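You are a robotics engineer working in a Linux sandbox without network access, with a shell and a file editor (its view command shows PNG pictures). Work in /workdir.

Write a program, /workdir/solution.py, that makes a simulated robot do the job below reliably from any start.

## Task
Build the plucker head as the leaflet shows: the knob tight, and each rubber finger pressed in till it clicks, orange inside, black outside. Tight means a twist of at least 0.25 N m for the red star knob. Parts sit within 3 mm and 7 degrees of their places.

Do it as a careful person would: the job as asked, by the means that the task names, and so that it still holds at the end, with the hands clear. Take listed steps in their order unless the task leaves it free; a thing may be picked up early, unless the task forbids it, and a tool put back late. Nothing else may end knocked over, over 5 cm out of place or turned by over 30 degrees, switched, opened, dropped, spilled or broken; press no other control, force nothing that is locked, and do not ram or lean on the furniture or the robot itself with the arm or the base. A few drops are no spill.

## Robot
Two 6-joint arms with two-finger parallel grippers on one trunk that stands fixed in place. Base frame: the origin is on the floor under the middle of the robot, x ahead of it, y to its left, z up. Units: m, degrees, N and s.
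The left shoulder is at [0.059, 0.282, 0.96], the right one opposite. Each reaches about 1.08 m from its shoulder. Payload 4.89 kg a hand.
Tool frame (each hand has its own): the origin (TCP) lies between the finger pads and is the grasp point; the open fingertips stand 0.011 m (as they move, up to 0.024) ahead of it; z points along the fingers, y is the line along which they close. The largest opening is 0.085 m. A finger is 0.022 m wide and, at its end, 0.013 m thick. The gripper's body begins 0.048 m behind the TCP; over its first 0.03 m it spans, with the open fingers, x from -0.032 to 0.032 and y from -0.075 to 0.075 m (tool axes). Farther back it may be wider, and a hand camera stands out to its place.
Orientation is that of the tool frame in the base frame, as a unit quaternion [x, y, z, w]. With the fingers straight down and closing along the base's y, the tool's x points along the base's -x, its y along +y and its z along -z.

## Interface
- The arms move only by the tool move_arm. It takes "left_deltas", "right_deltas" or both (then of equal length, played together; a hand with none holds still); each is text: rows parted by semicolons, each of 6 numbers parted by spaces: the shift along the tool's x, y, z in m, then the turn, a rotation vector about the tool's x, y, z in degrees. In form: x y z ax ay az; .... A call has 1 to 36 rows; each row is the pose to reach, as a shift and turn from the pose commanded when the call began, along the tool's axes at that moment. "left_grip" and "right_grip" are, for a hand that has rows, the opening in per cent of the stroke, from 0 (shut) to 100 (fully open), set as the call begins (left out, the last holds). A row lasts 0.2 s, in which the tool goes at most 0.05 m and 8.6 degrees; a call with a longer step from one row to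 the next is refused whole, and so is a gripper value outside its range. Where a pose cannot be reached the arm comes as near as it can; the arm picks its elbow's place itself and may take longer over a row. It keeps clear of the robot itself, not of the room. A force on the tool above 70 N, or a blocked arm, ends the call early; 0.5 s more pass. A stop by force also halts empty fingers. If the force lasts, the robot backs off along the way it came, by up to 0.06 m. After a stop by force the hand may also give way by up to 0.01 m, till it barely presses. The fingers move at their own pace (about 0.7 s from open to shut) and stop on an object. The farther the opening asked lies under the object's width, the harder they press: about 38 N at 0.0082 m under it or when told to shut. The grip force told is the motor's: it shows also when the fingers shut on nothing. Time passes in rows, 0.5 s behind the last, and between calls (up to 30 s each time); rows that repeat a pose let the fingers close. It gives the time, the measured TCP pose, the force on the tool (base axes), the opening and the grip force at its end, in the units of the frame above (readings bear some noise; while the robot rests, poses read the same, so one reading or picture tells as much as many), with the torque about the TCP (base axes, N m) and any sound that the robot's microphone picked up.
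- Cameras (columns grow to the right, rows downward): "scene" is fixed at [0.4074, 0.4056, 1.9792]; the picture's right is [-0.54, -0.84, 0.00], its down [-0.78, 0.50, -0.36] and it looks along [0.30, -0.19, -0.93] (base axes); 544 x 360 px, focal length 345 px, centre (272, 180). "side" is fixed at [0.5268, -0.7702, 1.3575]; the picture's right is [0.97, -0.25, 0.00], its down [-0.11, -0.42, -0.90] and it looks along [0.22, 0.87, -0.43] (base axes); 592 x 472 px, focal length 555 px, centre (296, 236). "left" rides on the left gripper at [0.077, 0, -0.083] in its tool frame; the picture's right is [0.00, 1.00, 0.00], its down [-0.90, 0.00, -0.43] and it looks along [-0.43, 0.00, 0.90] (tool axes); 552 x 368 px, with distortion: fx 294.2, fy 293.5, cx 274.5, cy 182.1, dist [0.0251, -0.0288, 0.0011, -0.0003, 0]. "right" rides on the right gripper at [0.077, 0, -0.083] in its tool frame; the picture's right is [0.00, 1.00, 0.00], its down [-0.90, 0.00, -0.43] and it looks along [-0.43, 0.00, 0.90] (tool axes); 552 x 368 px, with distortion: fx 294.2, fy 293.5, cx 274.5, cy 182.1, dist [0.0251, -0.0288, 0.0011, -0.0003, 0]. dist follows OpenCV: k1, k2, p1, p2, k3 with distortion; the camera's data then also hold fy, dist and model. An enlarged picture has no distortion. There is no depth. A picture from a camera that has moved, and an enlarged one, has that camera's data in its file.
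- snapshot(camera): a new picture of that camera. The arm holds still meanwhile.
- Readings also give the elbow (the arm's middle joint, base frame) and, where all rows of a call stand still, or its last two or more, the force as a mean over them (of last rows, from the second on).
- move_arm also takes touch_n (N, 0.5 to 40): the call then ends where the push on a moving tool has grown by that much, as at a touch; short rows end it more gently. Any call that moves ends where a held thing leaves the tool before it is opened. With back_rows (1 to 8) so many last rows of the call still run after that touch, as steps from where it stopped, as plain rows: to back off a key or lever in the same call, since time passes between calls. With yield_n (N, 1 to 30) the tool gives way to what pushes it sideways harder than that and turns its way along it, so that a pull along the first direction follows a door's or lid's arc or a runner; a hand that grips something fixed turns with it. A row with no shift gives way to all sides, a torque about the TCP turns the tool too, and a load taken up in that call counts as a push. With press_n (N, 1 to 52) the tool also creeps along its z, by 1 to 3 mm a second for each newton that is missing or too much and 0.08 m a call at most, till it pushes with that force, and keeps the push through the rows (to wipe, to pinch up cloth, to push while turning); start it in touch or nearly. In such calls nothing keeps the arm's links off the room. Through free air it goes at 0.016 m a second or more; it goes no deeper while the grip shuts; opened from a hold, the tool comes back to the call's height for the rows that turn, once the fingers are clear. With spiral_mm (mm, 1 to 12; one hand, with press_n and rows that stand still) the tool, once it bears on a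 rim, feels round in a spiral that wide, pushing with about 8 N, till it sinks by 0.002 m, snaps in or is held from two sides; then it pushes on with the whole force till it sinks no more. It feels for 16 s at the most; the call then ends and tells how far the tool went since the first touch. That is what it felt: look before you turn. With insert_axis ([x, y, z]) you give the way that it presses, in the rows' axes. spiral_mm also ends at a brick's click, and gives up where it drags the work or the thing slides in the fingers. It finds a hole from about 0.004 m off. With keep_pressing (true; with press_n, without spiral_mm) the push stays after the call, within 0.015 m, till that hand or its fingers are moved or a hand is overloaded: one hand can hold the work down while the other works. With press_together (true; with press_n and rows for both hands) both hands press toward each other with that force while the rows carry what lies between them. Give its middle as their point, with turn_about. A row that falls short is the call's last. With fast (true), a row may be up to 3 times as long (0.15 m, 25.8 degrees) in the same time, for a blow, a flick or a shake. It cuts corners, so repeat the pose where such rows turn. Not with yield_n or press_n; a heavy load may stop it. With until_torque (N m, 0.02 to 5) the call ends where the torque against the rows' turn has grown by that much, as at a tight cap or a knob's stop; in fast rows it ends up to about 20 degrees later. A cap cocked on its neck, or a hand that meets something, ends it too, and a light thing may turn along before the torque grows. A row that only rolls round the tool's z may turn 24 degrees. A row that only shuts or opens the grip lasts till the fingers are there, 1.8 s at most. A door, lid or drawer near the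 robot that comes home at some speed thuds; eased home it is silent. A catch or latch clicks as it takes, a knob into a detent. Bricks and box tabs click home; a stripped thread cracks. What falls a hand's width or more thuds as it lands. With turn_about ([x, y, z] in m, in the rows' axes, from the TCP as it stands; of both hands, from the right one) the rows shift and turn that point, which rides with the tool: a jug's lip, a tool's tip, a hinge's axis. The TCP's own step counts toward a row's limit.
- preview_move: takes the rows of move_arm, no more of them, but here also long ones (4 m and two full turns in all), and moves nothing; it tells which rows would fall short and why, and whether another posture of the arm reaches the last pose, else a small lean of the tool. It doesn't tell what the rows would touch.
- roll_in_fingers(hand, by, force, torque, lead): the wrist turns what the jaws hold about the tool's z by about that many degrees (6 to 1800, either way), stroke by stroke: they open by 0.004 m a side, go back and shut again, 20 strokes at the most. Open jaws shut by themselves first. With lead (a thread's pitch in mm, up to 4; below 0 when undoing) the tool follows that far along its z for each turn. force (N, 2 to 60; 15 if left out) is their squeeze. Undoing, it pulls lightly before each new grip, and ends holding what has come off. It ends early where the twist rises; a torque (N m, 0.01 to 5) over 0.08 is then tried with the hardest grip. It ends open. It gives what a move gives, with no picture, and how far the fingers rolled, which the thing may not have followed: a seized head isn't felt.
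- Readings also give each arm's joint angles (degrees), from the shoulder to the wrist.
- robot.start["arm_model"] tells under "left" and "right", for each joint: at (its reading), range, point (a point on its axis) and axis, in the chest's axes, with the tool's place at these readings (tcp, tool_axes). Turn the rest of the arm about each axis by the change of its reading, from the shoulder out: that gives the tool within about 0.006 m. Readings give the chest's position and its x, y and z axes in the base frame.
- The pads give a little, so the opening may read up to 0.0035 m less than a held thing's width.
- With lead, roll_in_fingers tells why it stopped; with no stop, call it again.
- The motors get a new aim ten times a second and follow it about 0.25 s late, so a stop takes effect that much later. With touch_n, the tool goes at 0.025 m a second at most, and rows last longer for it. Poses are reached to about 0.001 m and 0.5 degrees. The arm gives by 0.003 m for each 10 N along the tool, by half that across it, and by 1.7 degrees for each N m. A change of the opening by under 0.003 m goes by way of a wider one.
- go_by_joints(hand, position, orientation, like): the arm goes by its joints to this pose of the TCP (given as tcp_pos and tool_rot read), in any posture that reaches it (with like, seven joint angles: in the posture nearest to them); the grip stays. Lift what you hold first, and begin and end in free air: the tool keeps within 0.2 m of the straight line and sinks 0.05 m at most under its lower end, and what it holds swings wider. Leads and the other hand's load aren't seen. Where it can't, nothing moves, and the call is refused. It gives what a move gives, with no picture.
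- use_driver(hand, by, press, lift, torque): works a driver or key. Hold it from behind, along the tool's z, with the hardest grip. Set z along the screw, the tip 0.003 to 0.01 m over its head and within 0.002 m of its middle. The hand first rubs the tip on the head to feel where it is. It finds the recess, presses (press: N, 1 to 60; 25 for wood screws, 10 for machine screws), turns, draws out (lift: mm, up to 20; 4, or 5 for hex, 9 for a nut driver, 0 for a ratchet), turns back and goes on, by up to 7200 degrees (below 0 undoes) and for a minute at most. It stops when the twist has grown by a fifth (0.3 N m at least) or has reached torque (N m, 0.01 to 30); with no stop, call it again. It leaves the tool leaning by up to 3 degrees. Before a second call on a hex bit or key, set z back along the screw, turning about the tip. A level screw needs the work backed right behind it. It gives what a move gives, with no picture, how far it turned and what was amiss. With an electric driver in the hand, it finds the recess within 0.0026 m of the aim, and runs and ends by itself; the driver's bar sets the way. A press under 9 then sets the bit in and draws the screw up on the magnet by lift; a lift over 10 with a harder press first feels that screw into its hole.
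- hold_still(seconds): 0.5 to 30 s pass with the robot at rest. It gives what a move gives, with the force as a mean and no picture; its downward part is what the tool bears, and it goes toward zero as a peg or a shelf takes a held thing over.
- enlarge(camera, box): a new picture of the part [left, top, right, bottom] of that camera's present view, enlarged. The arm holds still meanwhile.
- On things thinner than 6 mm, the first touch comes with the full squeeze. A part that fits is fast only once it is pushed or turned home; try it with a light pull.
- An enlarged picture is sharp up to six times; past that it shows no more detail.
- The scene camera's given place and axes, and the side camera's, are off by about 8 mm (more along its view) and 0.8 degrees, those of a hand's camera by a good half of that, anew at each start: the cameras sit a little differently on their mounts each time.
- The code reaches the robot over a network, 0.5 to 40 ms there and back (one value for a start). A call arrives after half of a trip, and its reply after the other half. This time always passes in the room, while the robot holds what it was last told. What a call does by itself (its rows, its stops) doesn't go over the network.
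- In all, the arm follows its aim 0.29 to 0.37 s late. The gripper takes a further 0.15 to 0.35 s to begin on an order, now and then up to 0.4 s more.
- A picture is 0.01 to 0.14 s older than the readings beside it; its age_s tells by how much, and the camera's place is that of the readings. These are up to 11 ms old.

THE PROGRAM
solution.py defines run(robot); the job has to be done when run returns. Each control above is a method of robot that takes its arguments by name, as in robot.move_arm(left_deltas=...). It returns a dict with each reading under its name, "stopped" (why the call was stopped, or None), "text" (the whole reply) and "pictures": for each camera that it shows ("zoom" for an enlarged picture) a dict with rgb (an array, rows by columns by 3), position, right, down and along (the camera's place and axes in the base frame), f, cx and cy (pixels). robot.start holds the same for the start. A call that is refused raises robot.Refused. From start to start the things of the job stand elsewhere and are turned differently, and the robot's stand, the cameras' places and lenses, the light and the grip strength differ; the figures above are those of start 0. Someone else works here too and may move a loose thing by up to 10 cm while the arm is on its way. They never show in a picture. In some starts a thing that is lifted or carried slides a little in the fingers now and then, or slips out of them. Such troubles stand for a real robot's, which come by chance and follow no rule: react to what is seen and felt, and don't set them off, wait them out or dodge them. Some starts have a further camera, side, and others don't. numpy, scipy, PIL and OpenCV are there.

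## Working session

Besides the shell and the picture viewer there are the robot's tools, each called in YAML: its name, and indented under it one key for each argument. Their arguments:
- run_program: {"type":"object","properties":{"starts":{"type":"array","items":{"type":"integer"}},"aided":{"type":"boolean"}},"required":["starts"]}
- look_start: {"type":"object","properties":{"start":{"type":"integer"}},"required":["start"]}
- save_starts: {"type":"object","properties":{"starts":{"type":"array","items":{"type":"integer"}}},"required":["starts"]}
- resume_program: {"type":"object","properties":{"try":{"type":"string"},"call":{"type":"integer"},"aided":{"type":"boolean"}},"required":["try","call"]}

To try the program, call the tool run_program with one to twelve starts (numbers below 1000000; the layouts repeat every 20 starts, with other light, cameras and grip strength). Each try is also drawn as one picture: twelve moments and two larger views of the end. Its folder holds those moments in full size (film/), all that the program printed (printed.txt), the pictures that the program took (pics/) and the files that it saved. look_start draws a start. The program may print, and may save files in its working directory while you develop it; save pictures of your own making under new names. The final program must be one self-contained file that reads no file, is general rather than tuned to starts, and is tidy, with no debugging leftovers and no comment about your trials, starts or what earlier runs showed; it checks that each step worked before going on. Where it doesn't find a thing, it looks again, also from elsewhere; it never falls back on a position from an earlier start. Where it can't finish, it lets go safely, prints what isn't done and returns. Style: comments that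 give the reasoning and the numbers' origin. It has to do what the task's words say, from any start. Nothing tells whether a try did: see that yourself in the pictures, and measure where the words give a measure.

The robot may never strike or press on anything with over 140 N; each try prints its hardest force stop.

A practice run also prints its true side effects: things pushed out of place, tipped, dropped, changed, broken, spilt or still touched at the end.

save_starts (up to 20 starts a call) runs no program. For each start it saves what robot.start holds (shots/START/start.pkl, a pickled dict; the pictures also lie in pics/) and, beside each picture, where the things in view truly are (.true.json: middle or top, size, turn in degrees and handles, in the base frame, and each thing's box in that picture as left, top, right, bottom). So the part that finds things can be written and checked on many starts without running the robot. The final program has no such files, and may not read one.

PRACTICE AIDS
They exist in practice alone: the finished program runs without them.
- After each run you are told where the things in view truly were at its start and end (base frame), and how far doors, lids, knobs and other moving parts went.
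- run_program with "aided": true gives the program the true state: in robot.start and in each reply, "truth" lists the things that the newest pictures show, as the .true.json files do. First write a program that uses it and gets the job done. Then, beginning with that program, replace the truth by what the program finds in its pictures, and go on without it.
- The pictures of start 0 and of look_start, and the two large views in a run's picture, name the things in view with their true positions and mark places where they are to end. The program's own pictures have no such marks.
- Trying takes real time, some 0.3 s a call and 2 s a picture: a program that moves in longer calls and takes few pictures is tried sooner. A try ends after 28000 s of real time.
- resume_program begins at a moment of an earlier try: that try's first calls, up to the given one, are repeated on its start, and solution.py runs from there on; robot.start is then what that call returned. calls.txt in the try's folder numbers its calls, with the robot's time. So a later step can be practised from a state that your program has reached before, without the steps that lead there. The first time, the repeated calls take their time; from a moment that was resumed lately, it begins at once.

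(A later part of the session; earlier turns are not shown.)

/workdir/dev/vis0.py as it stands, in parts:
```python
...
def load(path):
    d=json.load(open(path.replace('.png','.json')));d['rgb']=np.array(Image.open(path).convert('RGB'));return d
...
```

run_program:
  starts: [25,27,29,31,35,37,38,39]
  aided: true

```text
start 25: the program ran to its end; ended at 71 s after 64 calls; force stops 0; side effects: none; picture: runs/013_start25/film.png
truly, at the start (base frame, m): plucker hub middle [0.779, 0.113, 0.891], turned -174.0 degrees; blue seal ring middle [0.7, 0.63, 0.846], turned 146.0 degrees; white finger plate middle [0.882, 0.425, 0.859], turned -70.0 degrees; brass washer middle [0.681, 0.274, 0.844], turned 169.0 degrees; red star knob middle [0.907, 0.219, 0.85], turned -85.0 degrees; black rubber finger middle [0.676, -0.245, 0.888], turned 139.0 degrees; black rubber finger middle [0.96, -0.158, 0.855], turned 88.0 degrees; black rubber finger middle [0.674, -0.162, 0.888], turned -123.0 degrees; black rubber finger middle [0.812, -0.14, 0.894], turned -90.0 degrees; black rubber finger middle [0.795, -0.358, 0.888], turned 92.0 degrees; black rubber finger middle [0.826, 0.248, 0.888], turned -107.0 degrees; black rubber finger middle [0.905, 0.017, 0.888], turned -8.0 degrees; black rubber finger middle [0.809, -0.011, 0.888], turned 15.0 degrees; orange rubber finger middle [0.738, -0.382, 0.888], turned -99.0 degrees; orange rubber finger middle [0.904, 0.139, 0.888], turned 95.0 degrees; orange rubber finger middle [0.712, -0.332, 0.888], turned 119.0 degrees
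truly, at the end (base frame, m): plucker hub middle [0.779, 0.113, 0.891], turned -174.0 degrees; blue seal ring middle [0.7, 0.63, 0.846], turned 146.0 degrees; white finger plate middle [0.882, 0.425, 0.859], turned -70.0 degrees; brass washer middle [0.681, 0.274, 0.844], turned 169.0 degrees; red star knob middle [0.907, 0.219, 0.85], turned -85.0 degrees; black rubber finger middle [0.676, -0.245, 0.888], turned 139.0 degrees; black rubber finger middle [0.96, -0.158, 0.855], turned 88.0 degrees; black rubber finger middle [0.674, -0.162, 0.888], turned -123.0 degrees; black rubber finger middle [0.812, -0.14, 0.894], turned -90.0 degrees; black rubber finger middle [0.795, -0.358, 0.888], turned 92.0 degrees; black rubber finger middle [0.826, 0.248, 0.888], turned -107.0 degrees; black rubber finger middle [0.905, 0.017, 0.888], turned -8.0 degrees; black rubber finger middle [0.809, -0.011, 0.888], turned 15.0 degrees; orange rubber finger middle [0.738, -0.382, 0.888], turned -99.0 degrees; orange rubber finger middle [0.904, 0.139, 0.888], turned 95.0 degrees; orange rubber finger middle [0.712, -0.332, 0.888], turned 119.0 degrees

start 27: the program ran to its end; ended at 70 s after 64 calls; force stops 0; side effects: none; picture: runs/013_start27/film.png
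truly, at the start (base frame, m): plucker hub middle [0.79, 0.1, 0.891], turned 166.0 degrees; blue seal ring middle [0.687, 0.46, 0.85], turned -90.0 degrees; white finger plate middle [0.832, 0.375, 0.859], turned -70.0 degrees; brass washer middle [0.638, 0.527, 0.844], turned -176.0 degrees; red star knob middle [0.687, 0.293, 0.854], turned -90.0 degrees; black rubber finger middle [0.802, -0.429, 0.888], turned 123.0 degrees; black rubber finger middle [0.905, -0.14, 0.87], turned 36.0 degrees; black rubber finger middle [0.703, -0.379, 0.888], turned 71.0 degrees; black rubber finger middle [0.842, -0.05, 0.888], turned 19.0 degrees; black rubber finger middle [0.624, -0.015, 0.888], turned -116.0 degrees; black rubber finger middle [0.623, -0.132, 0.888], turned -119.0 degrees; black rubber finger middle [0.773, -0.076, 0.888], turned 159.0 degrees; black rubber finger middle [0.625, -0.31, 0.888], turned 7.0 degrees; orange rubber finger middle [0.627, 0.101, 0.888], turned 36.0 degrees; orange rubber finger middle [0.678, -0.06, 0.888], turned 54.0 degrees; orange rubber finger middle [0.665, -0.437, 0.888], turned 89.0 degrees
truly, at the end (base frame, m): plucker hub middle [0.79, 0.1, 0.891], turned 166.0 degrees; blue seal ring middle [0.687, 0.46, 0.85], turned -90.0 degrees; white finger plate middle [0.832, 0.375, 0.859], turned -70.0 degrees; brass washer middle [0.638, 0.527, 0.844], turned -176.0 degrees; red star knob middle [0.687, 0.293, 0.854], turned -90.0 degrees; black rubber finger middle [0.802, -0.429, 0.888], turned 123.0 degrees; black rubber finger middle [0.905, -0.14, 0.87], turned 36.0 degrees; black rubber finger middle [0.703, -0.379, 0.888], turned 71.0 degrees; black rubber finger middle [0.842, -0.05, 0.888], turned 19.0 degrees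; black rubber finger middle [0.624, -0.015, 0.888], turned -116.0 degrees; black rubber finger middle [0.623, -0.132, 0.888], turned -119.0 degrees; black rubber finger middle [0.773, -0.076, 0.888], turned 159.0 degrees; black rubber finger middle [0.625, -0.31, 0.888], turned 7.0 degrees; orange rubber finger middle [0.627, 0.101, 0.888], turned 36.0 degrees; orange rubber finger middle [0.678, -0.06, 0.888], turned 54.0 degrees; orange rubber finger middle [0.665, -0.437, 0.888], turned 89.0 degrees

start 29: the program ran to its end; ended at 60 s after 58 calls; force stops 0; side effects: none; picture: runs/013_start29/film.png
truly, at the start (base frame, m): plucker hub middle [0.798, 0.119, 0.891], turned 10.0 degrees; blue seal ring middle [0.687, 0.46, 0.85], turned -90.0 degrees; white finger plate middle [0.832, 0.375, 0.859], turned -70.0 degrees; brass washer middle [0.627, 0.412, 0.844], turned -2.0 degrees; red star knob middle [0.633, 0.31, 0.853], turned 10.0 degrees; black rubber finger middle [0.713, -0.01, 0.888], turned -83.0 degrees; black rubber finger middle [0.813, -0.406, 0.888], turned 78.0 degrees; black rubber finger middle [0.628, -0.082, 0.888], turned 2.0 degrees; black rubber finger middle [0.812, -0.042, 0.888], turned 20.0 degrees; black rubber finger middle [0.705, -0.439, 0.888], turned -166.0 degrees; black rubber finger middle [0.668, 0.056, 0.888], turned -15.0 degrees; black rubber finger middle [0.824, -0.19, 0.894], turned -90.0 degrees; black rubber finger middle [0.824, -0.25, 0.894], turned -90.0 degrees; orange rubber finger middle [0.737, -0.063, 0.888], turned -2.0 degrees; orange rubber finger middle [0.637, -0.337, 0.888], turned 177.0 degrees; orange rubber finger middle [0.762, -0.25, 0.894], turned -90.0 degrees
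truly, at the end (base frame, m): plucker hub middle [0.798, 0.119, 0.891], turned 10.0 degrees; blue seal ring middle [0.687, 0.46, 0.85], turned -90.0 degrees; white finger plate middle [0.832, 0.375, 0.859], turned -70.0 degrees; brass washer middle [0.627, 0.412, 0.844], turned -2.0 degrees; red star knob middle [0.633, 0.31, 0.853], turned 10.0 degrees; black rubber finger middle [0.713, -0.01, 0.888], turned -83.0 degrees; black rubber finger middle [0.813, -0.406, 0.888], turned 78.0 degrees; black rubber finger middle [0.628, -0.082, 0.888], turned 2.0 degrees; black rubber finger middle [0.812, -0.042, 0.888], turned 20.0 degrees; black rubber finger middle [0.705, -0.439, 0.888], turned -166.0 degrees; black rubber finger middle [0.668, 0.056, 0.888], turned -15.0 degrees; black rubber finger middle [0.824, -0.19, 0.894], turned -90.0 degrees; black rubber finger middle [0.824, -0.25, 0.894], turned -90.0 degrees; orange rubber finger middle [0.737, -0.063, 0.888], turned -2.0 degrees; orange rubber finger middle [0.637, -0.337, 0.888], turned 177.0 degrees; orange rubber finger middle [0.762, -0.25, 0.894], turned -90.0 degrees

start 31: the program ran to its end; ended at 78 s after 70 calls; force stops 0; side effects: none; picture: runs/013_start31/film.png
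truly, at the start (base frame, m): plucker hub middle [0.838, 0.138, 0.891], turned 82.0 degrees; blue seal ring middle [0.737, 0.51, 0.85], turned -90.0 degrees; white finger plate middle [0.882, 0.425, 0.859], turned -70.0 degrees; brass washer middle [0.897, 0.622, 0.844], turned 30.0 degrees; red star knob middle [0.682, 0.351, 0.853], turned -166.0 degrees; black rubber finger middle [0.689, 0.024, 0.888], turned 178.0 degrees; black rubber finger middle [0.68, -0.169, 0.888], turned -122.0 degrees; black rubber finger middle [0.679, -0.277, 0.888], turned 15.0 degrees; black rubber finger middle [0.96, -0.279, 0.855], turned 102.0 degrees; black rubber finger middle [0.888, -0.337, 0.888], turned -98.0 degrees; black rubber finger middle [0.689, -0.353, 0.888], turned 96.0 degrees; black rubber finger middle [0.874, -0.14, 0.894], turned -90.0 degrees; black rubber finger middle [0.915, 0.004, 0.854], turned -22.0 degrees; orange rubber finger middle [0.825, -0.395, 0.888], turned 109.0 degrees; orange rubber finger middle [0.835, -0.014, 0.888], turned -80.0 degrees; orange rubber finger middle [0.678, -0.082, 0.888], turned 107.0 degrees
truly, at the end (base frame, m): plucker hub middle [0.838, 0.138, 0.891], turned 82.0 degrees; blue seal ring middle [0.737, 0.51, 0.85], turned -90.0 degrees; white finger plate middle [0.882, 0.425, 0.859], turned -70.0 degrees; brass washer middle [0.897, 0.622, 0.844], turned 30.0 degrees; red star knob middle [0.682, 0.351, 0.853], turned -166.0 degrees; black rubber finger middle [0.689, 0.024, 0.888], turned 178.0 degrees; black rubber finger middle [0.68, -0.169, 0.888], turned -122.0 degrees; black rubber finger middle [0.679, -0.277, 0.888], turned 15.0 degrees; black rubber finger middle [0.96, -0.279, 0.855], turned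 102.0 degrees; black rubber finger middle [0.888, -0.337, 0.888], turned -98.0 degrees; black rubber finger middle [0.689, -0.353, 0.888], turned 96.0 degrees; black rubber finger middle [0.874, -0.14, 0.894], turned -90.0 degrees; black rubber finger middle [0.915, 0.004, 0.854], turned -22.0 degrees; orange rubber finger middle [0.825, -0.395, 0.888], turned 109.0 degrees; orange rubber finger middle [0.835, -0.014, 0.888], turned -80.0 degrees; orange rubber finger middle [0.678, -0.082, 0.888], turned 107.0 degrees

start 35: the program ran to its end; ended at 82 s after 70 calls; force stops 0; side effects: none; picture: runs/013_start35/film.png
truly, at the start (base frame, m): plucker hub middle [0.784, 0.104, 0.891], turned -118.0 degrees; blue seal ring middle [0.737, 0.46, 0.85], turned -90.0 degrees; white finger plate middle [0.882, 0.375, 0.859], turned -70.0 degrees; brass washer middle [0.677, 0.385, 0.844], turned -30.0 degrees; red star knob middle [0.737, 0.293, 0.854], turned -90.0 degrees; black rubber finger middle [0.75, -0.13, 0.894], turned -90.0 degrees; black rubber finger middle [0.678, -0.093, 0.888], turned 83.0 degrees; black rubber finger middle [0.692, -0.194, 0.888], turned -144.0 degrees; black rubber finger middle [0.759, -0.061, 0.888], turned -75.0 degrees; black rubber finger middle [0.897, -0.423, 0.851], turned 156.0 degrees; black rubber finger middle [0.874, -0.13, 0.894], turned -90.0 degrees; black rubber finger middle [0.827, -0.426, 0.851], turned -4.0 degrees; black rubber finger middle [0.75, -0.389, 0.888], turned 109.0 degrees; orange rubber finger middle [0.693, -0.343, 0.888], turned 2.0 degrees; orange rubber finger middle [0.895, -0.049, 0.888], turned -146.0 degrees; orange rubber finger middle [0.674, -0.253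, 0.888], turned 67.0 degrees
truly, at the end (base frame, m): plucker hub middle [0.784, 0.104, 0.891], turned -118.0 degrees; blue seal ring middle [0.737, 0.46, 0.85], turned -90.0 degrees; white finger plate middle [0.882, 0.375, 0.859], turned -70.0 degrees; brass washer middle [0.677, 0.385, 0.844], turned -30.0 degrees; red star knob middle [0.737, 0.293, 0.854], turned -90.0 degrees; black rubber finger middle [0.75, -0.13, 0.894], turned -90.0 degrees; black rubber finger middle [0.678, -0.093, 0.888], turned 83.0 degrees; black rubber finger middle [0.692, -0.194, 0.888], turned -144.0 degrees; black rubber finger middle [0.759, -0.061, 0.888], turned -75.0 degrees; black rubber finger middle [0.897, -0.423, 0.851], turned 156.0 degrees; black rubber finger middle [0.874, -0.13, 0.894], turned -90.0 degrees; black rubber finger middle [0.827, -0.426, 0.851], turned -4.0 degrees; black rubber finger middle [0.75, -0.389, 0.888], turned 109.0 degrees; orange rubber finger middle [0.693, -0.343, 0.888], turned 2.0 degrees; orange rubber finger middle [0.895, -0.049, 0.888], turned -146.0 degrees; orange rubber finger middle [0.674, -0.253, 0.888], turned 67.0 degrees

start 37: the program ran to its end; ended at 65 s after 58 calls; force stops 0; side effects: none; picture: runs/013_start37/film.png
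truly, at the start (base frame, m): plucker hub middle [0.905, 0.212, 0.891], turned 110.0 degrees; blue seal ring middle [0.791, 0.559, 0.85], turned -91.0 degrees; white finger plate middle [0.933, 0.47, 0.859], turned -71.0 degrees; brass washer middle [0.863, 0.682, 0.844], turned -155.0 degrees; red star knob middle [0.768, 0.411, 0.855], turned -104.0 degrees; black rubber finger middle [0.8, -0.03, 0.894], turned -90.0 degrees; black rubber finger middle [0.739, -0.018, 0.888], turned -160.0 degrees; black rubber finger middle [0.785, 0.041, 0.888], turned -7.0 degrees; black rubber finger middle [0.875, 0.04, 0.888], turned -179.0 degrees; black rubber finger middle [0.912, -0.294, 0.889], turned -170.0 degrees; black rubber finger middle [0.742, -0.085, 0.888], turned -52.0 degrees; black rubber finger middle [0.922, 0.061, 0.888], turned -98.0 degrees; black rubber finger middle [0.808, -0.288, 0.888], turned -145.0 degrees; orange rubber finger middle [0.725, -0.147, 0.888], turned 173.0 degrees; orange rubber finger middle [0.739, -0.285, 0.888], turned 58.0 degrees; orange rubber finger middle [0.725, -0.199, 0.888], turned -146.0 degrees
truly, at the end (base frame, m): plucker hub middle [0.905, 0.212, 0.891], turned 110.0 degrees; blue seal ring middle [0.791, 0.559, 0.85], turned -91.0 degrees; white finger plate middle [0.933, 0.47, 0.859], turned -71.0 degrees; brass washer middle [0.863, 0.682, 0.844], turned -155.0 degrees; red star knob middle [0.768, 0.411, 0.855], turned -104.0 degrees; black rubber finger middle [0.8, -0.03, 0.894], turned -90.0 degrees; black rubber finger middle [0.739, -0.018, 0.888], turned -160.0 degrees; black rubber finger middle [0.785, 0.041, 0.888], turned -7.0 degrees; black rubber finger middle [0.875, 0.04, 0.888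], turned -179.0 degrees; black rubber finger middle [0.912, -0.294, 0.889], turned -170.0 degrees; black rubber finger middle [0.742, -0.085, 0.888], turned -52.0 degrees; black rubber finger middle [0.922, 0.061, 0.888], turned -98.0 degrees; black rubber finger middle [0.808, -0.288, 0.888], turned -145.0 degrees; orange rubber finger middle [0.725, -0.147, 0.888], turned 173.0 degrees; orange rubber finger middle [0.739, -0.285, 0.888], turned 58.0 degrees; orange rubber finger middle [0.725, -0.199, 0.888], turned -146.0 degrees

start 38: the program ran to its end; ended at 69 s after 64 calls; force stops 0; side effects: none; picture: runs/013_start38/film.png
truly, at the start (base frame, m): plucker hub middle [0.747, 0.07, 0.891], turned -90.0 degrees; blue seal ring middle [0.687, 0.46, 0.85], turned -90.0 degrees; white finger plate middle [0.832, 0.375, 0.859], turned -70.0 degrees; brass washer middle [0.627, 0.363, 0.844], turned 37.0 degrees; red star knob middle [0.728, 0.198, 0.85], turned -86.0 degrees; black rubber finger middle [0.638, -0.045, 0.888], turned 132.0 degrees; black rubber finger middle [0.63, -0.255, 0.888], turned 86.0 degrees; black rubber finger middle [0.873, -0.038, 0.851], turned 144.0 degrees; black rubber finger middle [0.763, -0.072, 0.888], turned -133.0 degrees; black rubber finger middle [0.629, -0.142, 0.888], turned 117.0 degrees; black rubber finger middle [0.629, 0.125, 0.888], turned -117.0 degrees; black rubber finger middle [0.829, -0.204, 0.894], turned -102.0 degrees; black rubber finger middle [0.757, -0.373, 0.888], turned 47.0 degrees; orange rubber finger middle [0.825, -0.044, 0.889], turned 44.0 degrees; orange rubber finger middle [0.849, -0.398, 0.888], turned 72.0 degrees; orange rubber finger middle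 [0.707, -0.364, 0.888], turned 2.0 degrees
truly, at the end (base frame, m): plucker hub middle [0.747, 0.07, 0.891], turned -90.0 degrees; blue seal ring middle [0.687, 0.46, 0.85], turned -90.0 degrees; white finger plate middle [0.832, 0.375, 0.859], turned -70.0 degrees; brass washer middle [0.627, 0.363, 0.844], turned 37.0 degrees; red star knob middle [0.728, 0.198, 0.85], turned -86.0 degrees; black rubber finger middle [0.638, -0.045, 0.888], turned 132.0 degrees; black rubber finger middle [0.63, -0.255, 0.888], turned 86.0 degrees; black rubber finger middle [0.873, -0.038, 0.851], turned 144.0 degrees; black rubber finger middle [0.763, -0.072, 0.888], turned -133.0 degrees; black rubber finger middle [0.629, -0.142, 0.888], turned 117.0 degrees; black rubber finger middle [0.629, 0.125, 0.888], turned -117.0 degrees; black rubber finger middle [0.829, -0.204, 0.894], turned -102.0 degrees; black rubber finger middle [0.757, -0.373, 0.888], turned 47.0 degrees; orange rubber finger middle [0.825, -0.044, 0.889], turned 44.0 degrees; orange rubber finger middle [0.849, -0.398, 0.888], turned 72.0 degrees; orange rubber finger middle [0.707, -0.364, 0.888], turned 2.0 degrees

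start 39: the program ran to its end; ended at 62 s after 58 calls; force stops 0; side effects: none; picture: runs/013_start39/film.png
truly, at the start (base frame, m): plucker hub middle [0.747, 0.02, 0.891], turned -90.0 degrees; blue seal ring middle [0.704, 0.521, 0.846], turned -148.0 degrees; white finger plate middle [0.832, 0.325, 0.859], turned -70.0 degrees; brass washer middle [0.648, 0.341, 0.849], turned -150.0 degrees; red star knob middle [0.63, 0.193, 0.853], turned 70.0 degrees; black rubber finger middle [0.751, -0.118, 0.888], turned 155.0 degrees; black rubber finger middle [0.624, -0.231, 0.888], turned 53.0 degrees; black rubber finger middle [0.625, -0.334, 0.888], turned -1.0 degrees; black rubber finger middle [0.67, -0.09, 0.888], turned 101.0 degrees; black rubber finger middle [0.825, -0.36, 0.894], turned 139.0 degrees; black rubber finger middle [0.816, -0.092, 0.888], turned 99.0 degrees; black rubber finger middle [0.857, 0.013, 0.888], turned 93.0 degrees; black rubber finger middle [0.824, -0.3, 0.894], turned -90.0 degrees; orange rubber finger middle [0.642, -0.158, 0.888], turned -80.0 degrees; orange rubber finger middle [0.634, -0.035, 0.888], turned 104.0 degrees; orange rubber finger middle [0.845, -0.476, 0.888], turned -43.0 degrees
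truly, at the end (base frame, m): plucker hub middle [0.747, 0.02, 0.891], turned -90.0 degrees; blue seal ring middle [0.704, 0.521, 0.846], turned -148.0 degrees; white finger plate middle [0.832, 0.325, 0.859], turned -70.0 degrees; brass washer middle [0.648, 0.341, 0.849], turned -150.0 degrees; red star knob middle [0.63, 0.193, 0.853], turned 70.0 degrees; black rubber finger middle [0.751, -0.118, 0.888], turned 155.0 degrees; black rubber finger middle [0.624, -0.231, 0.888], turned 53.0 degrees; black rubber finger middle [0.625, -0.334, 0.888], turned -1.0 degrees; black rubber finger middle [0.67, -0.09, 0.888], turned 101.0 degrees; black rubber finger middle [0.825, -0.36, 0.894], turned 139.0 degrees; black rubber finger middle [0.816, -0.092, 0.888], turned 99.0 degrees; black rubber finger middle [0.857, 0.013, 0.888], turned 93.0 degrees; black rubber finger middle [0.824, -0.3, 0.894], turned -90.0 degrees; orange rubber finger middle [0.642, -0.158, 0.888], turned -80.0 degrees; orange rubber finger middle [0.634, -0.035, 0.888], turned 104.0 degrees; orange rubber finger middle [0.845, -0.476, 0.888], turned -43.0 degrees
```

```bash
cd /workdir/dev; cat > showl.py <<'EOF'
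import pickle,glob,numpy as np,cv2
from PIL import Image
ims=[]
for d in sorted(glob.glob('../runs/01[23]_start*/data.pkl')):
    out,truth=pickle.load(open(d,'rb'))
    L=[o for o in out if o[0]=='lying']
    for k,o in enumerate(L):
        if k%3==1: continue
        im=cv2.resize(o[2]['rgb'],(414,276),interpolation=cv2.INTER_AREA);cv2.putText(im,d.split('/')[2],(2,14),0,0.5,(255,0,255));ims.append(im)
while len(ims)%4: ims.append(ims[0]*0)
Image.fromarray(np.vstack([np.hstack(ims[i:i+4]) for i in range(0,len(ims),4)])).save('../pics/m.png')
EOF
python3 showl.py
```

```text
(no output)
```

View /workdir/pics/m.png

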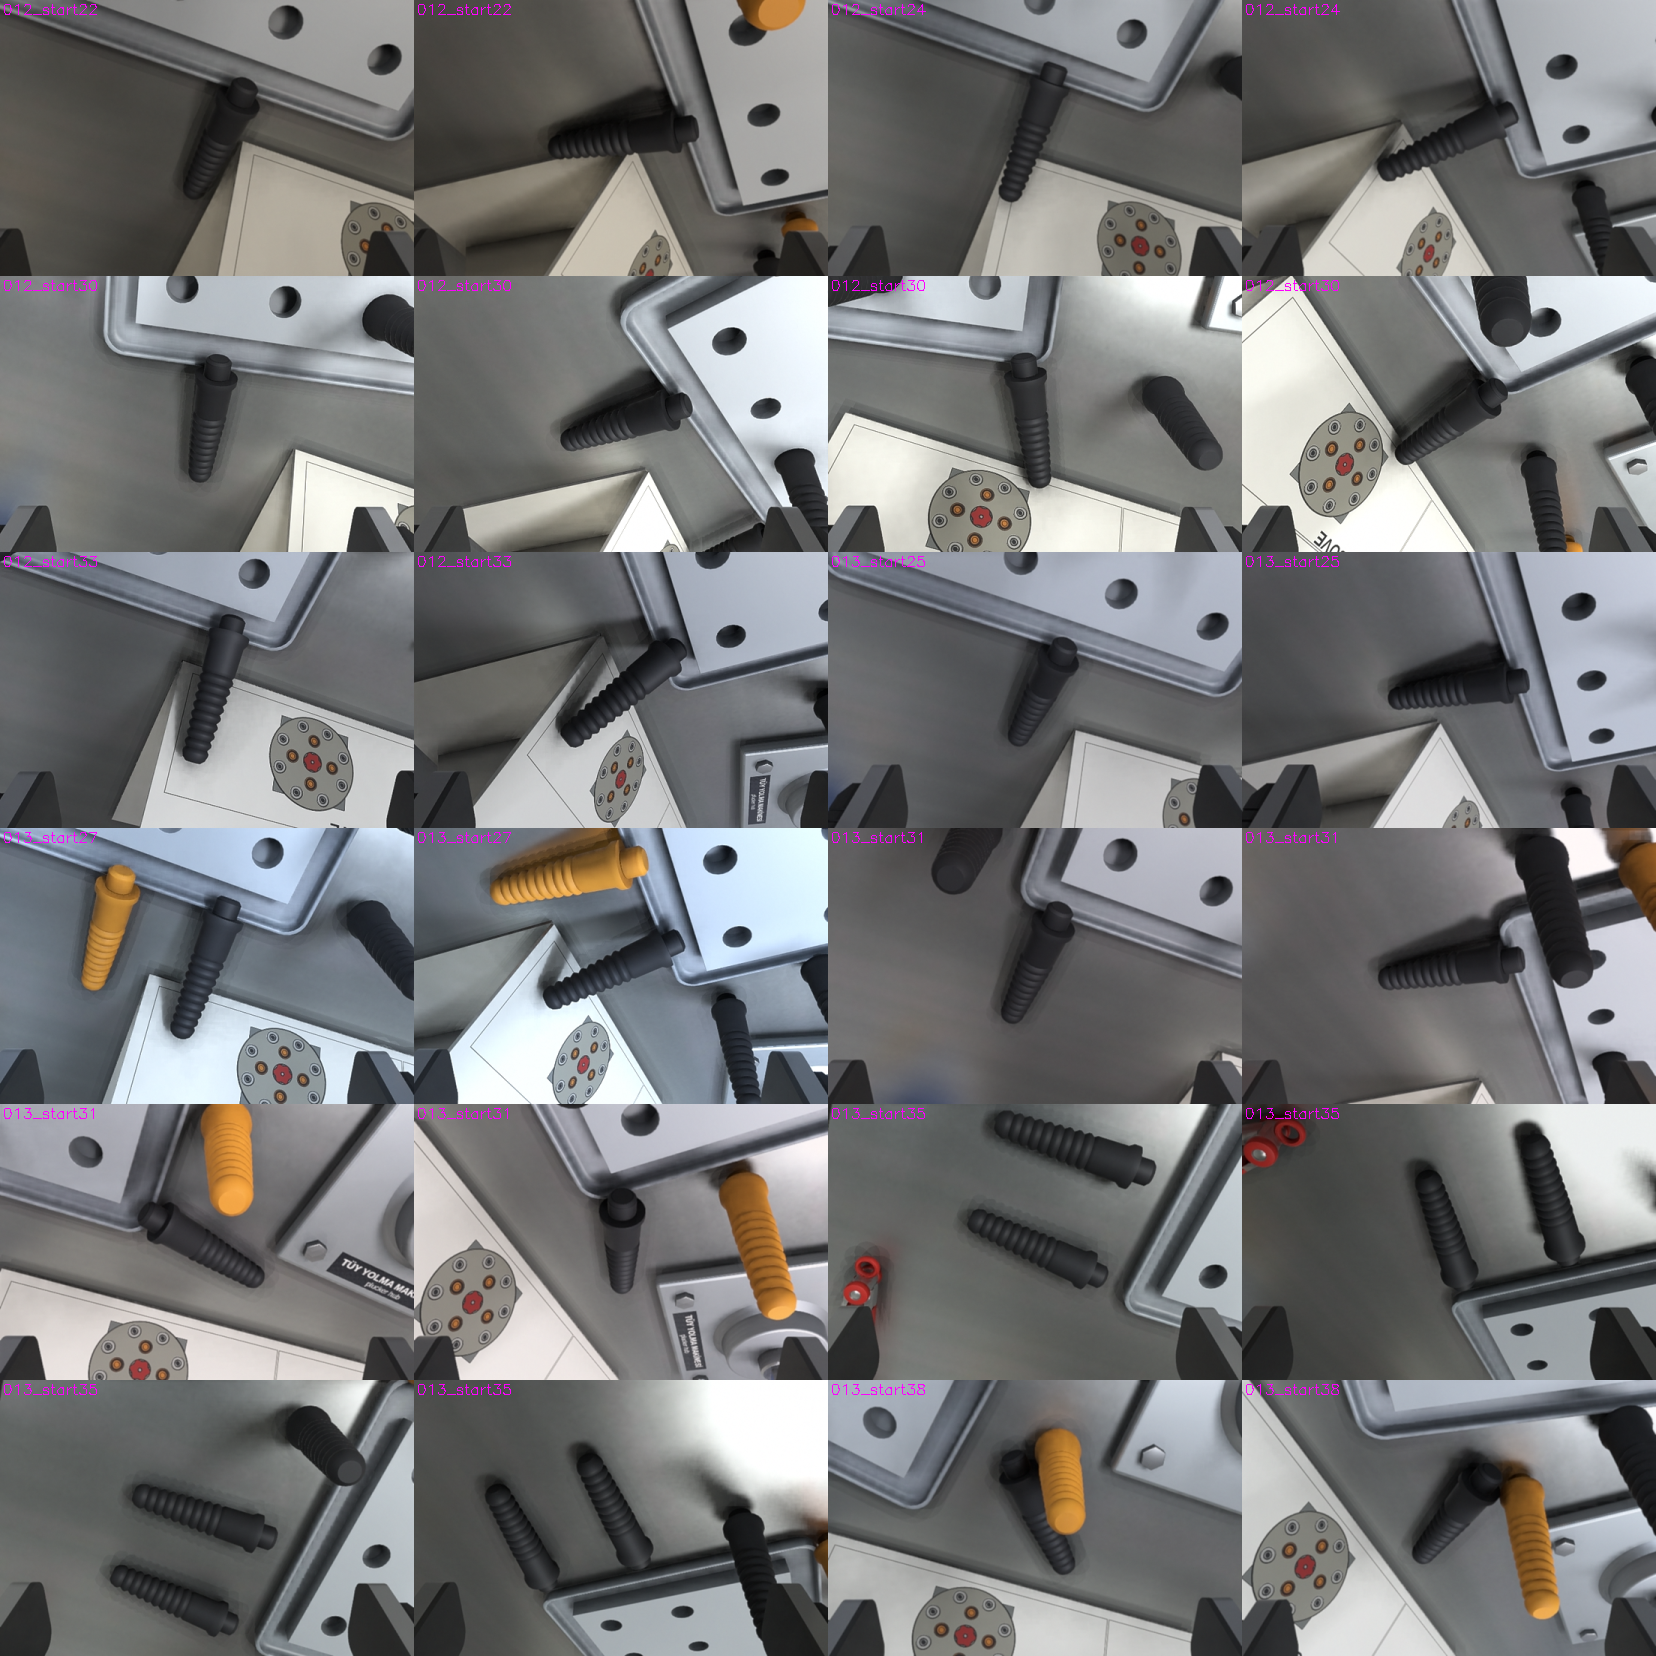

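```bash
cd /workdir; ls; ls dev runs; cat dev/base0.py; cat dev/vis0.py
```

```text
dev
mont.py
pics
runs
shots
solution.py
start0
dev:
base0.py
cal1.npy
cal1.py
cal2.py
ex1.py
ex2.py
ex3.py
ex4.py
ex5.py
ex6.py
ex7.py
ex8.py
ex9.py
hand.py
meas.py
showl.py
vis0.py

runs:
002_start4
003_start1
004_start1
005_start1
006_start1
007_start1
008_start1
009_start1
010_start1
011_start1
012_start22
012_start24
012_start30
012_start33
013_start25
013_start27
013_start29
013_start31
013_start35
013_start37
013_start38
013_start39
import numpy as np, time, pickle
from scipy.spatial.transform import Rotation as Rot

def down(yaw=0.0, pitch=0.0, roll=0.0):
    """fingers down; yaw about the vertical; pitch>0 points the fingers ahead (away from the camera side)"""
    R0=np.diag([-1.0,1.0,-1.0])
    return Rot.from_euler('z',yaw,degrees=True).as_matrix()@Rot.from_euler('y',-pitch,degrees=True).as_matrix()@Rot.from_euler('x',roll,degrees=True).as_matrix()@R0

class Arm:
    def __init__(s,robot,side,st):
        s.robot=robot;s.side=side;s.st=st
    @property
    def p(s): return np.array(s.st['r'][s.side+'_tcp_pos'],float)
    @property
    def R(s): return Rot.from_quat(s.st['r'][s.side+'_tool_rot']).as_matrix()
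    def rows(s,p,R,step=0.045,turn=8.0):
        R0=s.R;d=R0.T@(np.array(p)-s.p);w=Rot.from_matrix(R0.T@R).as_rotvec(degrees=True)
        n=max(1,int(np.ceil(max(np.linalg.norm(d)/step,np.linalg.norm(w)/turn))))
        return [np.r_[d,w]*(k+1)/n for k in range(n)]
    def call(s,rows,grip=None,**kw):
        kw[s.side+'_deltas']='; '.join(' '.join('%.5f'%v for v in r) for r in rows)
        if grip is not None: kw[s.side+'_grip']=grip
        r=s.robot.move_arm(**kw); s.st['r']=r
        return r
    def go(s,p,R=None,grip=None,step=0.045,turn=8.0,hold=0,**kw):
        R=s.R if R is None else R
        while True:
            rows=s.rows(p,R,step,turn)
            if len(rows)+hold<=36: return s.call(rows+[rows[-1]]*hold,grip,**kw)
            r=s.call(rows[:30],grip,**kw)
            if r['stopped']: return r
    def look(s):
        return s.robot.snapshot(camera=s.side)
def aim(target,dist,R):
    """TCP such that the hand camera looks at target from dist"""
    along=R@np.array([-0.43,0,0.903]); return np.array(target)-along*dist-R@np.array([0.077,0,-0.083])
def things(robot):
    return robot.start['truth']
def find(robot,name):
    return [t for t in robot.start['truth'] if name in t['name']]

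def reach(side,p,R):
    """distance shoulder -> first wrist joint (0.817 when stretched), wrist roll"""
    s=1 if side=='left' else -1
    a=R[:,2];W=np.array(p)-0.242*a-np.array([0.06,0.42*s,0.96])
    D=np.hypot(W[0],W[1]);az=np.arctan2(W[1],W[0])+s*np.arcsin(0.134/D)
    e=np.array([np.cos(az),np.sin(az),0]);n=np.array([-e[1],e[0],0])
    u=np.cross(a,n);u/=np.linalg.norm(u)
    c=W-0.1*u
    roll=np.degrees(np.arctan2(np.cross(-u,R[:,0])@a,-u@R[:,0]))
    return np.hypot(c@e,c[2]),roll

def say(a,tag):
    r=a.st['r'];s=a.side
    w=Rot.from_matrix(a.R@np.diag([-1.,1,-1])).as_euler('xyz',degrees=True)
    LOG(tag,r['time_s'],a.p,np.round(w,1),'F',r[s+'_wrist_force'],'T',r[s+'_torque'],'o',r[s+'_opening'],r[s+'_grip_force'],[l for l in r['text'].split('\n') if not l.startswith(('left_','right_','time_s','chest ')) and 'joints allow' not in l])
def fine(a,p,R,n=3,grip=None,tag=None):
    for k in range(n):
        a.go(p,R,hold=1,grip=grip)
        e=np.linalg.norm(a.p-p);ea=np.degrees(Rot.from_matrix(a.R.T@R).magnitude())
        if tag: print(tag,k,np.round((a.p-p)*1e3,1),round(ea,2))
        if e<0.00025 and ea<0.2: break
def grip(a,g):
    return a.call([np.zeros(6)],grip=g)

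def LOG(*a):
    open('log.txt','a').write(' '.join(str(x) for x in a)+'\n')
def do(a,name,**kw):
    r=getattr(a.robot,name)(**kw);a.st['r']=r;say(a,name);return r
import numpy as np, cv2, json, glob
from scipy.spatial.transform import Rotation as Rot
from PIL import Image
def load(path):
    d=json.load(open(path.replace('.png','.json')));d['rgb']=np.array(Image.open(path).convert('RGB'));return d
def rv(v): return cv2.Rodrigues(np.asarray(v,float))[0]
class View:
    def __init__(s,pic,mount=None):
        s.rgb=pic['rgb'].astype(np.float32);s.h,s.w=s.rgb.shape[:2]
        A=np.array([pic['right'],pic['down'],pic['along']],float).T
        u,_,vt=np.linalg.svd(A);s.R0=u@vt;s.p0=np.array(pic['position'],float)
        s.f=np.array([pic['f'],pic.get('fy',pic['f'])]);s.c=np.array([pic['cx'],pic['cy']],float)-0.5
        s.dist=pic.get('dist');s.set(np.zeros(6) if mount is None else mount)
        s.grey=s.rgb.mean(2)
    def set(s,m):
        s.R=s.R0@rv(m[3:]);s.p=s.p0+s.R0@m[:3]
    def project(s,P):
        Q=(np.asarray(P)-s.p)@s.R;xy=Q[...,:2]/Q[...,2:]
        if s.dist is not None:
            k1,k2,p1,p2,k3=s.dist;x,y=xy[...,0],xy[...,1];r=x*x+y*y;k=1+r*(k1+r*k2)
            xy=np.stack([x*k+2*p1*x*y+p2*(r+2*x*x),y*k+p1*(r+2*y*y)+2*p2*x*y],-1)
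        return xy*s.f+s.c
    def rays(s,uv):
        xy=(np.asarray(uv,float)-s.c)/s.f
        if s.dist is not None:
            xy=cv2.undistortPoints(xy.reshape(-1,1,2),np.eye(3),np.array(s.dist,float)).reshape(xy.shape)
        d=np.concatenate([xy,np.ones(xy.shape[:-1]+(1,))],-1)@s.R.T
        return d/np.linalg.norm(d,axis=-1,keepdims=True)
    def onz(s,uv,z):
        d=s.rays(uv);return s.p+d*((z-s.p[2])/d[...,2:])
def sample(img,uv):
    return cv2.remap(img,uv[...,0].astype(np.float32),uv[...,1].astype(np.float32),cv2.INTER_LINEAR,borderMode=cv2.BORDER_REPLICATE)
def circle(c,r,n=24,a0=0):
    a=a0+np.arange(n)*2*np.pi/n;N=np.stack([np.cos(a),np.sin(a),0*a],1)
    return np.asarray(c)+r*N,N
def edges(v,img,P,N,rng,pol):
    uv=v.project(P);T=np.cross([0,0,1.],N) if N.ndim==2 else None
    t=v.project(P+1e-4*T)-uv;n=np.stack([t[:,1],-t[:,0]],1);n/=np.linalg.norm(n,axis=1,keepdims=True)
    n*=np.sign(((v.project(P+1e-4*N)-uv)*n).sum(1))[:,None]
    s=np.arange(-rng-1.5,rng+1.51,0.5)
    pr=sample(img,uv[:,None]+n[:,None]*s[None,:,None])
    g=(pr[:,4:]+pr[:,3:-1]-pr[:,1:-3]-pr[:,:-4])/2;s=s[2:-2]
    g=np.abs(g) if pol==0 else g*pol
    k=np.argmax(g[:,1:-1],1)+1;i=np.arange(len(k));a,b,c=g[i,k-1],g[i,k],g[i,k+1]
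    ok=(b>=a)&(b>=c)&(b>4)&(uv[:,0]>rng)&(uv[:,0]<v.w-rng)&(uv[:,1]>rng)&(uv[:,1]<v.h-rng)
    d=s[k]+0.25*(a-c)/np.minimum(a-2*b+c,-1e-6)
    return uv+n*d[:,None],n,ok
```

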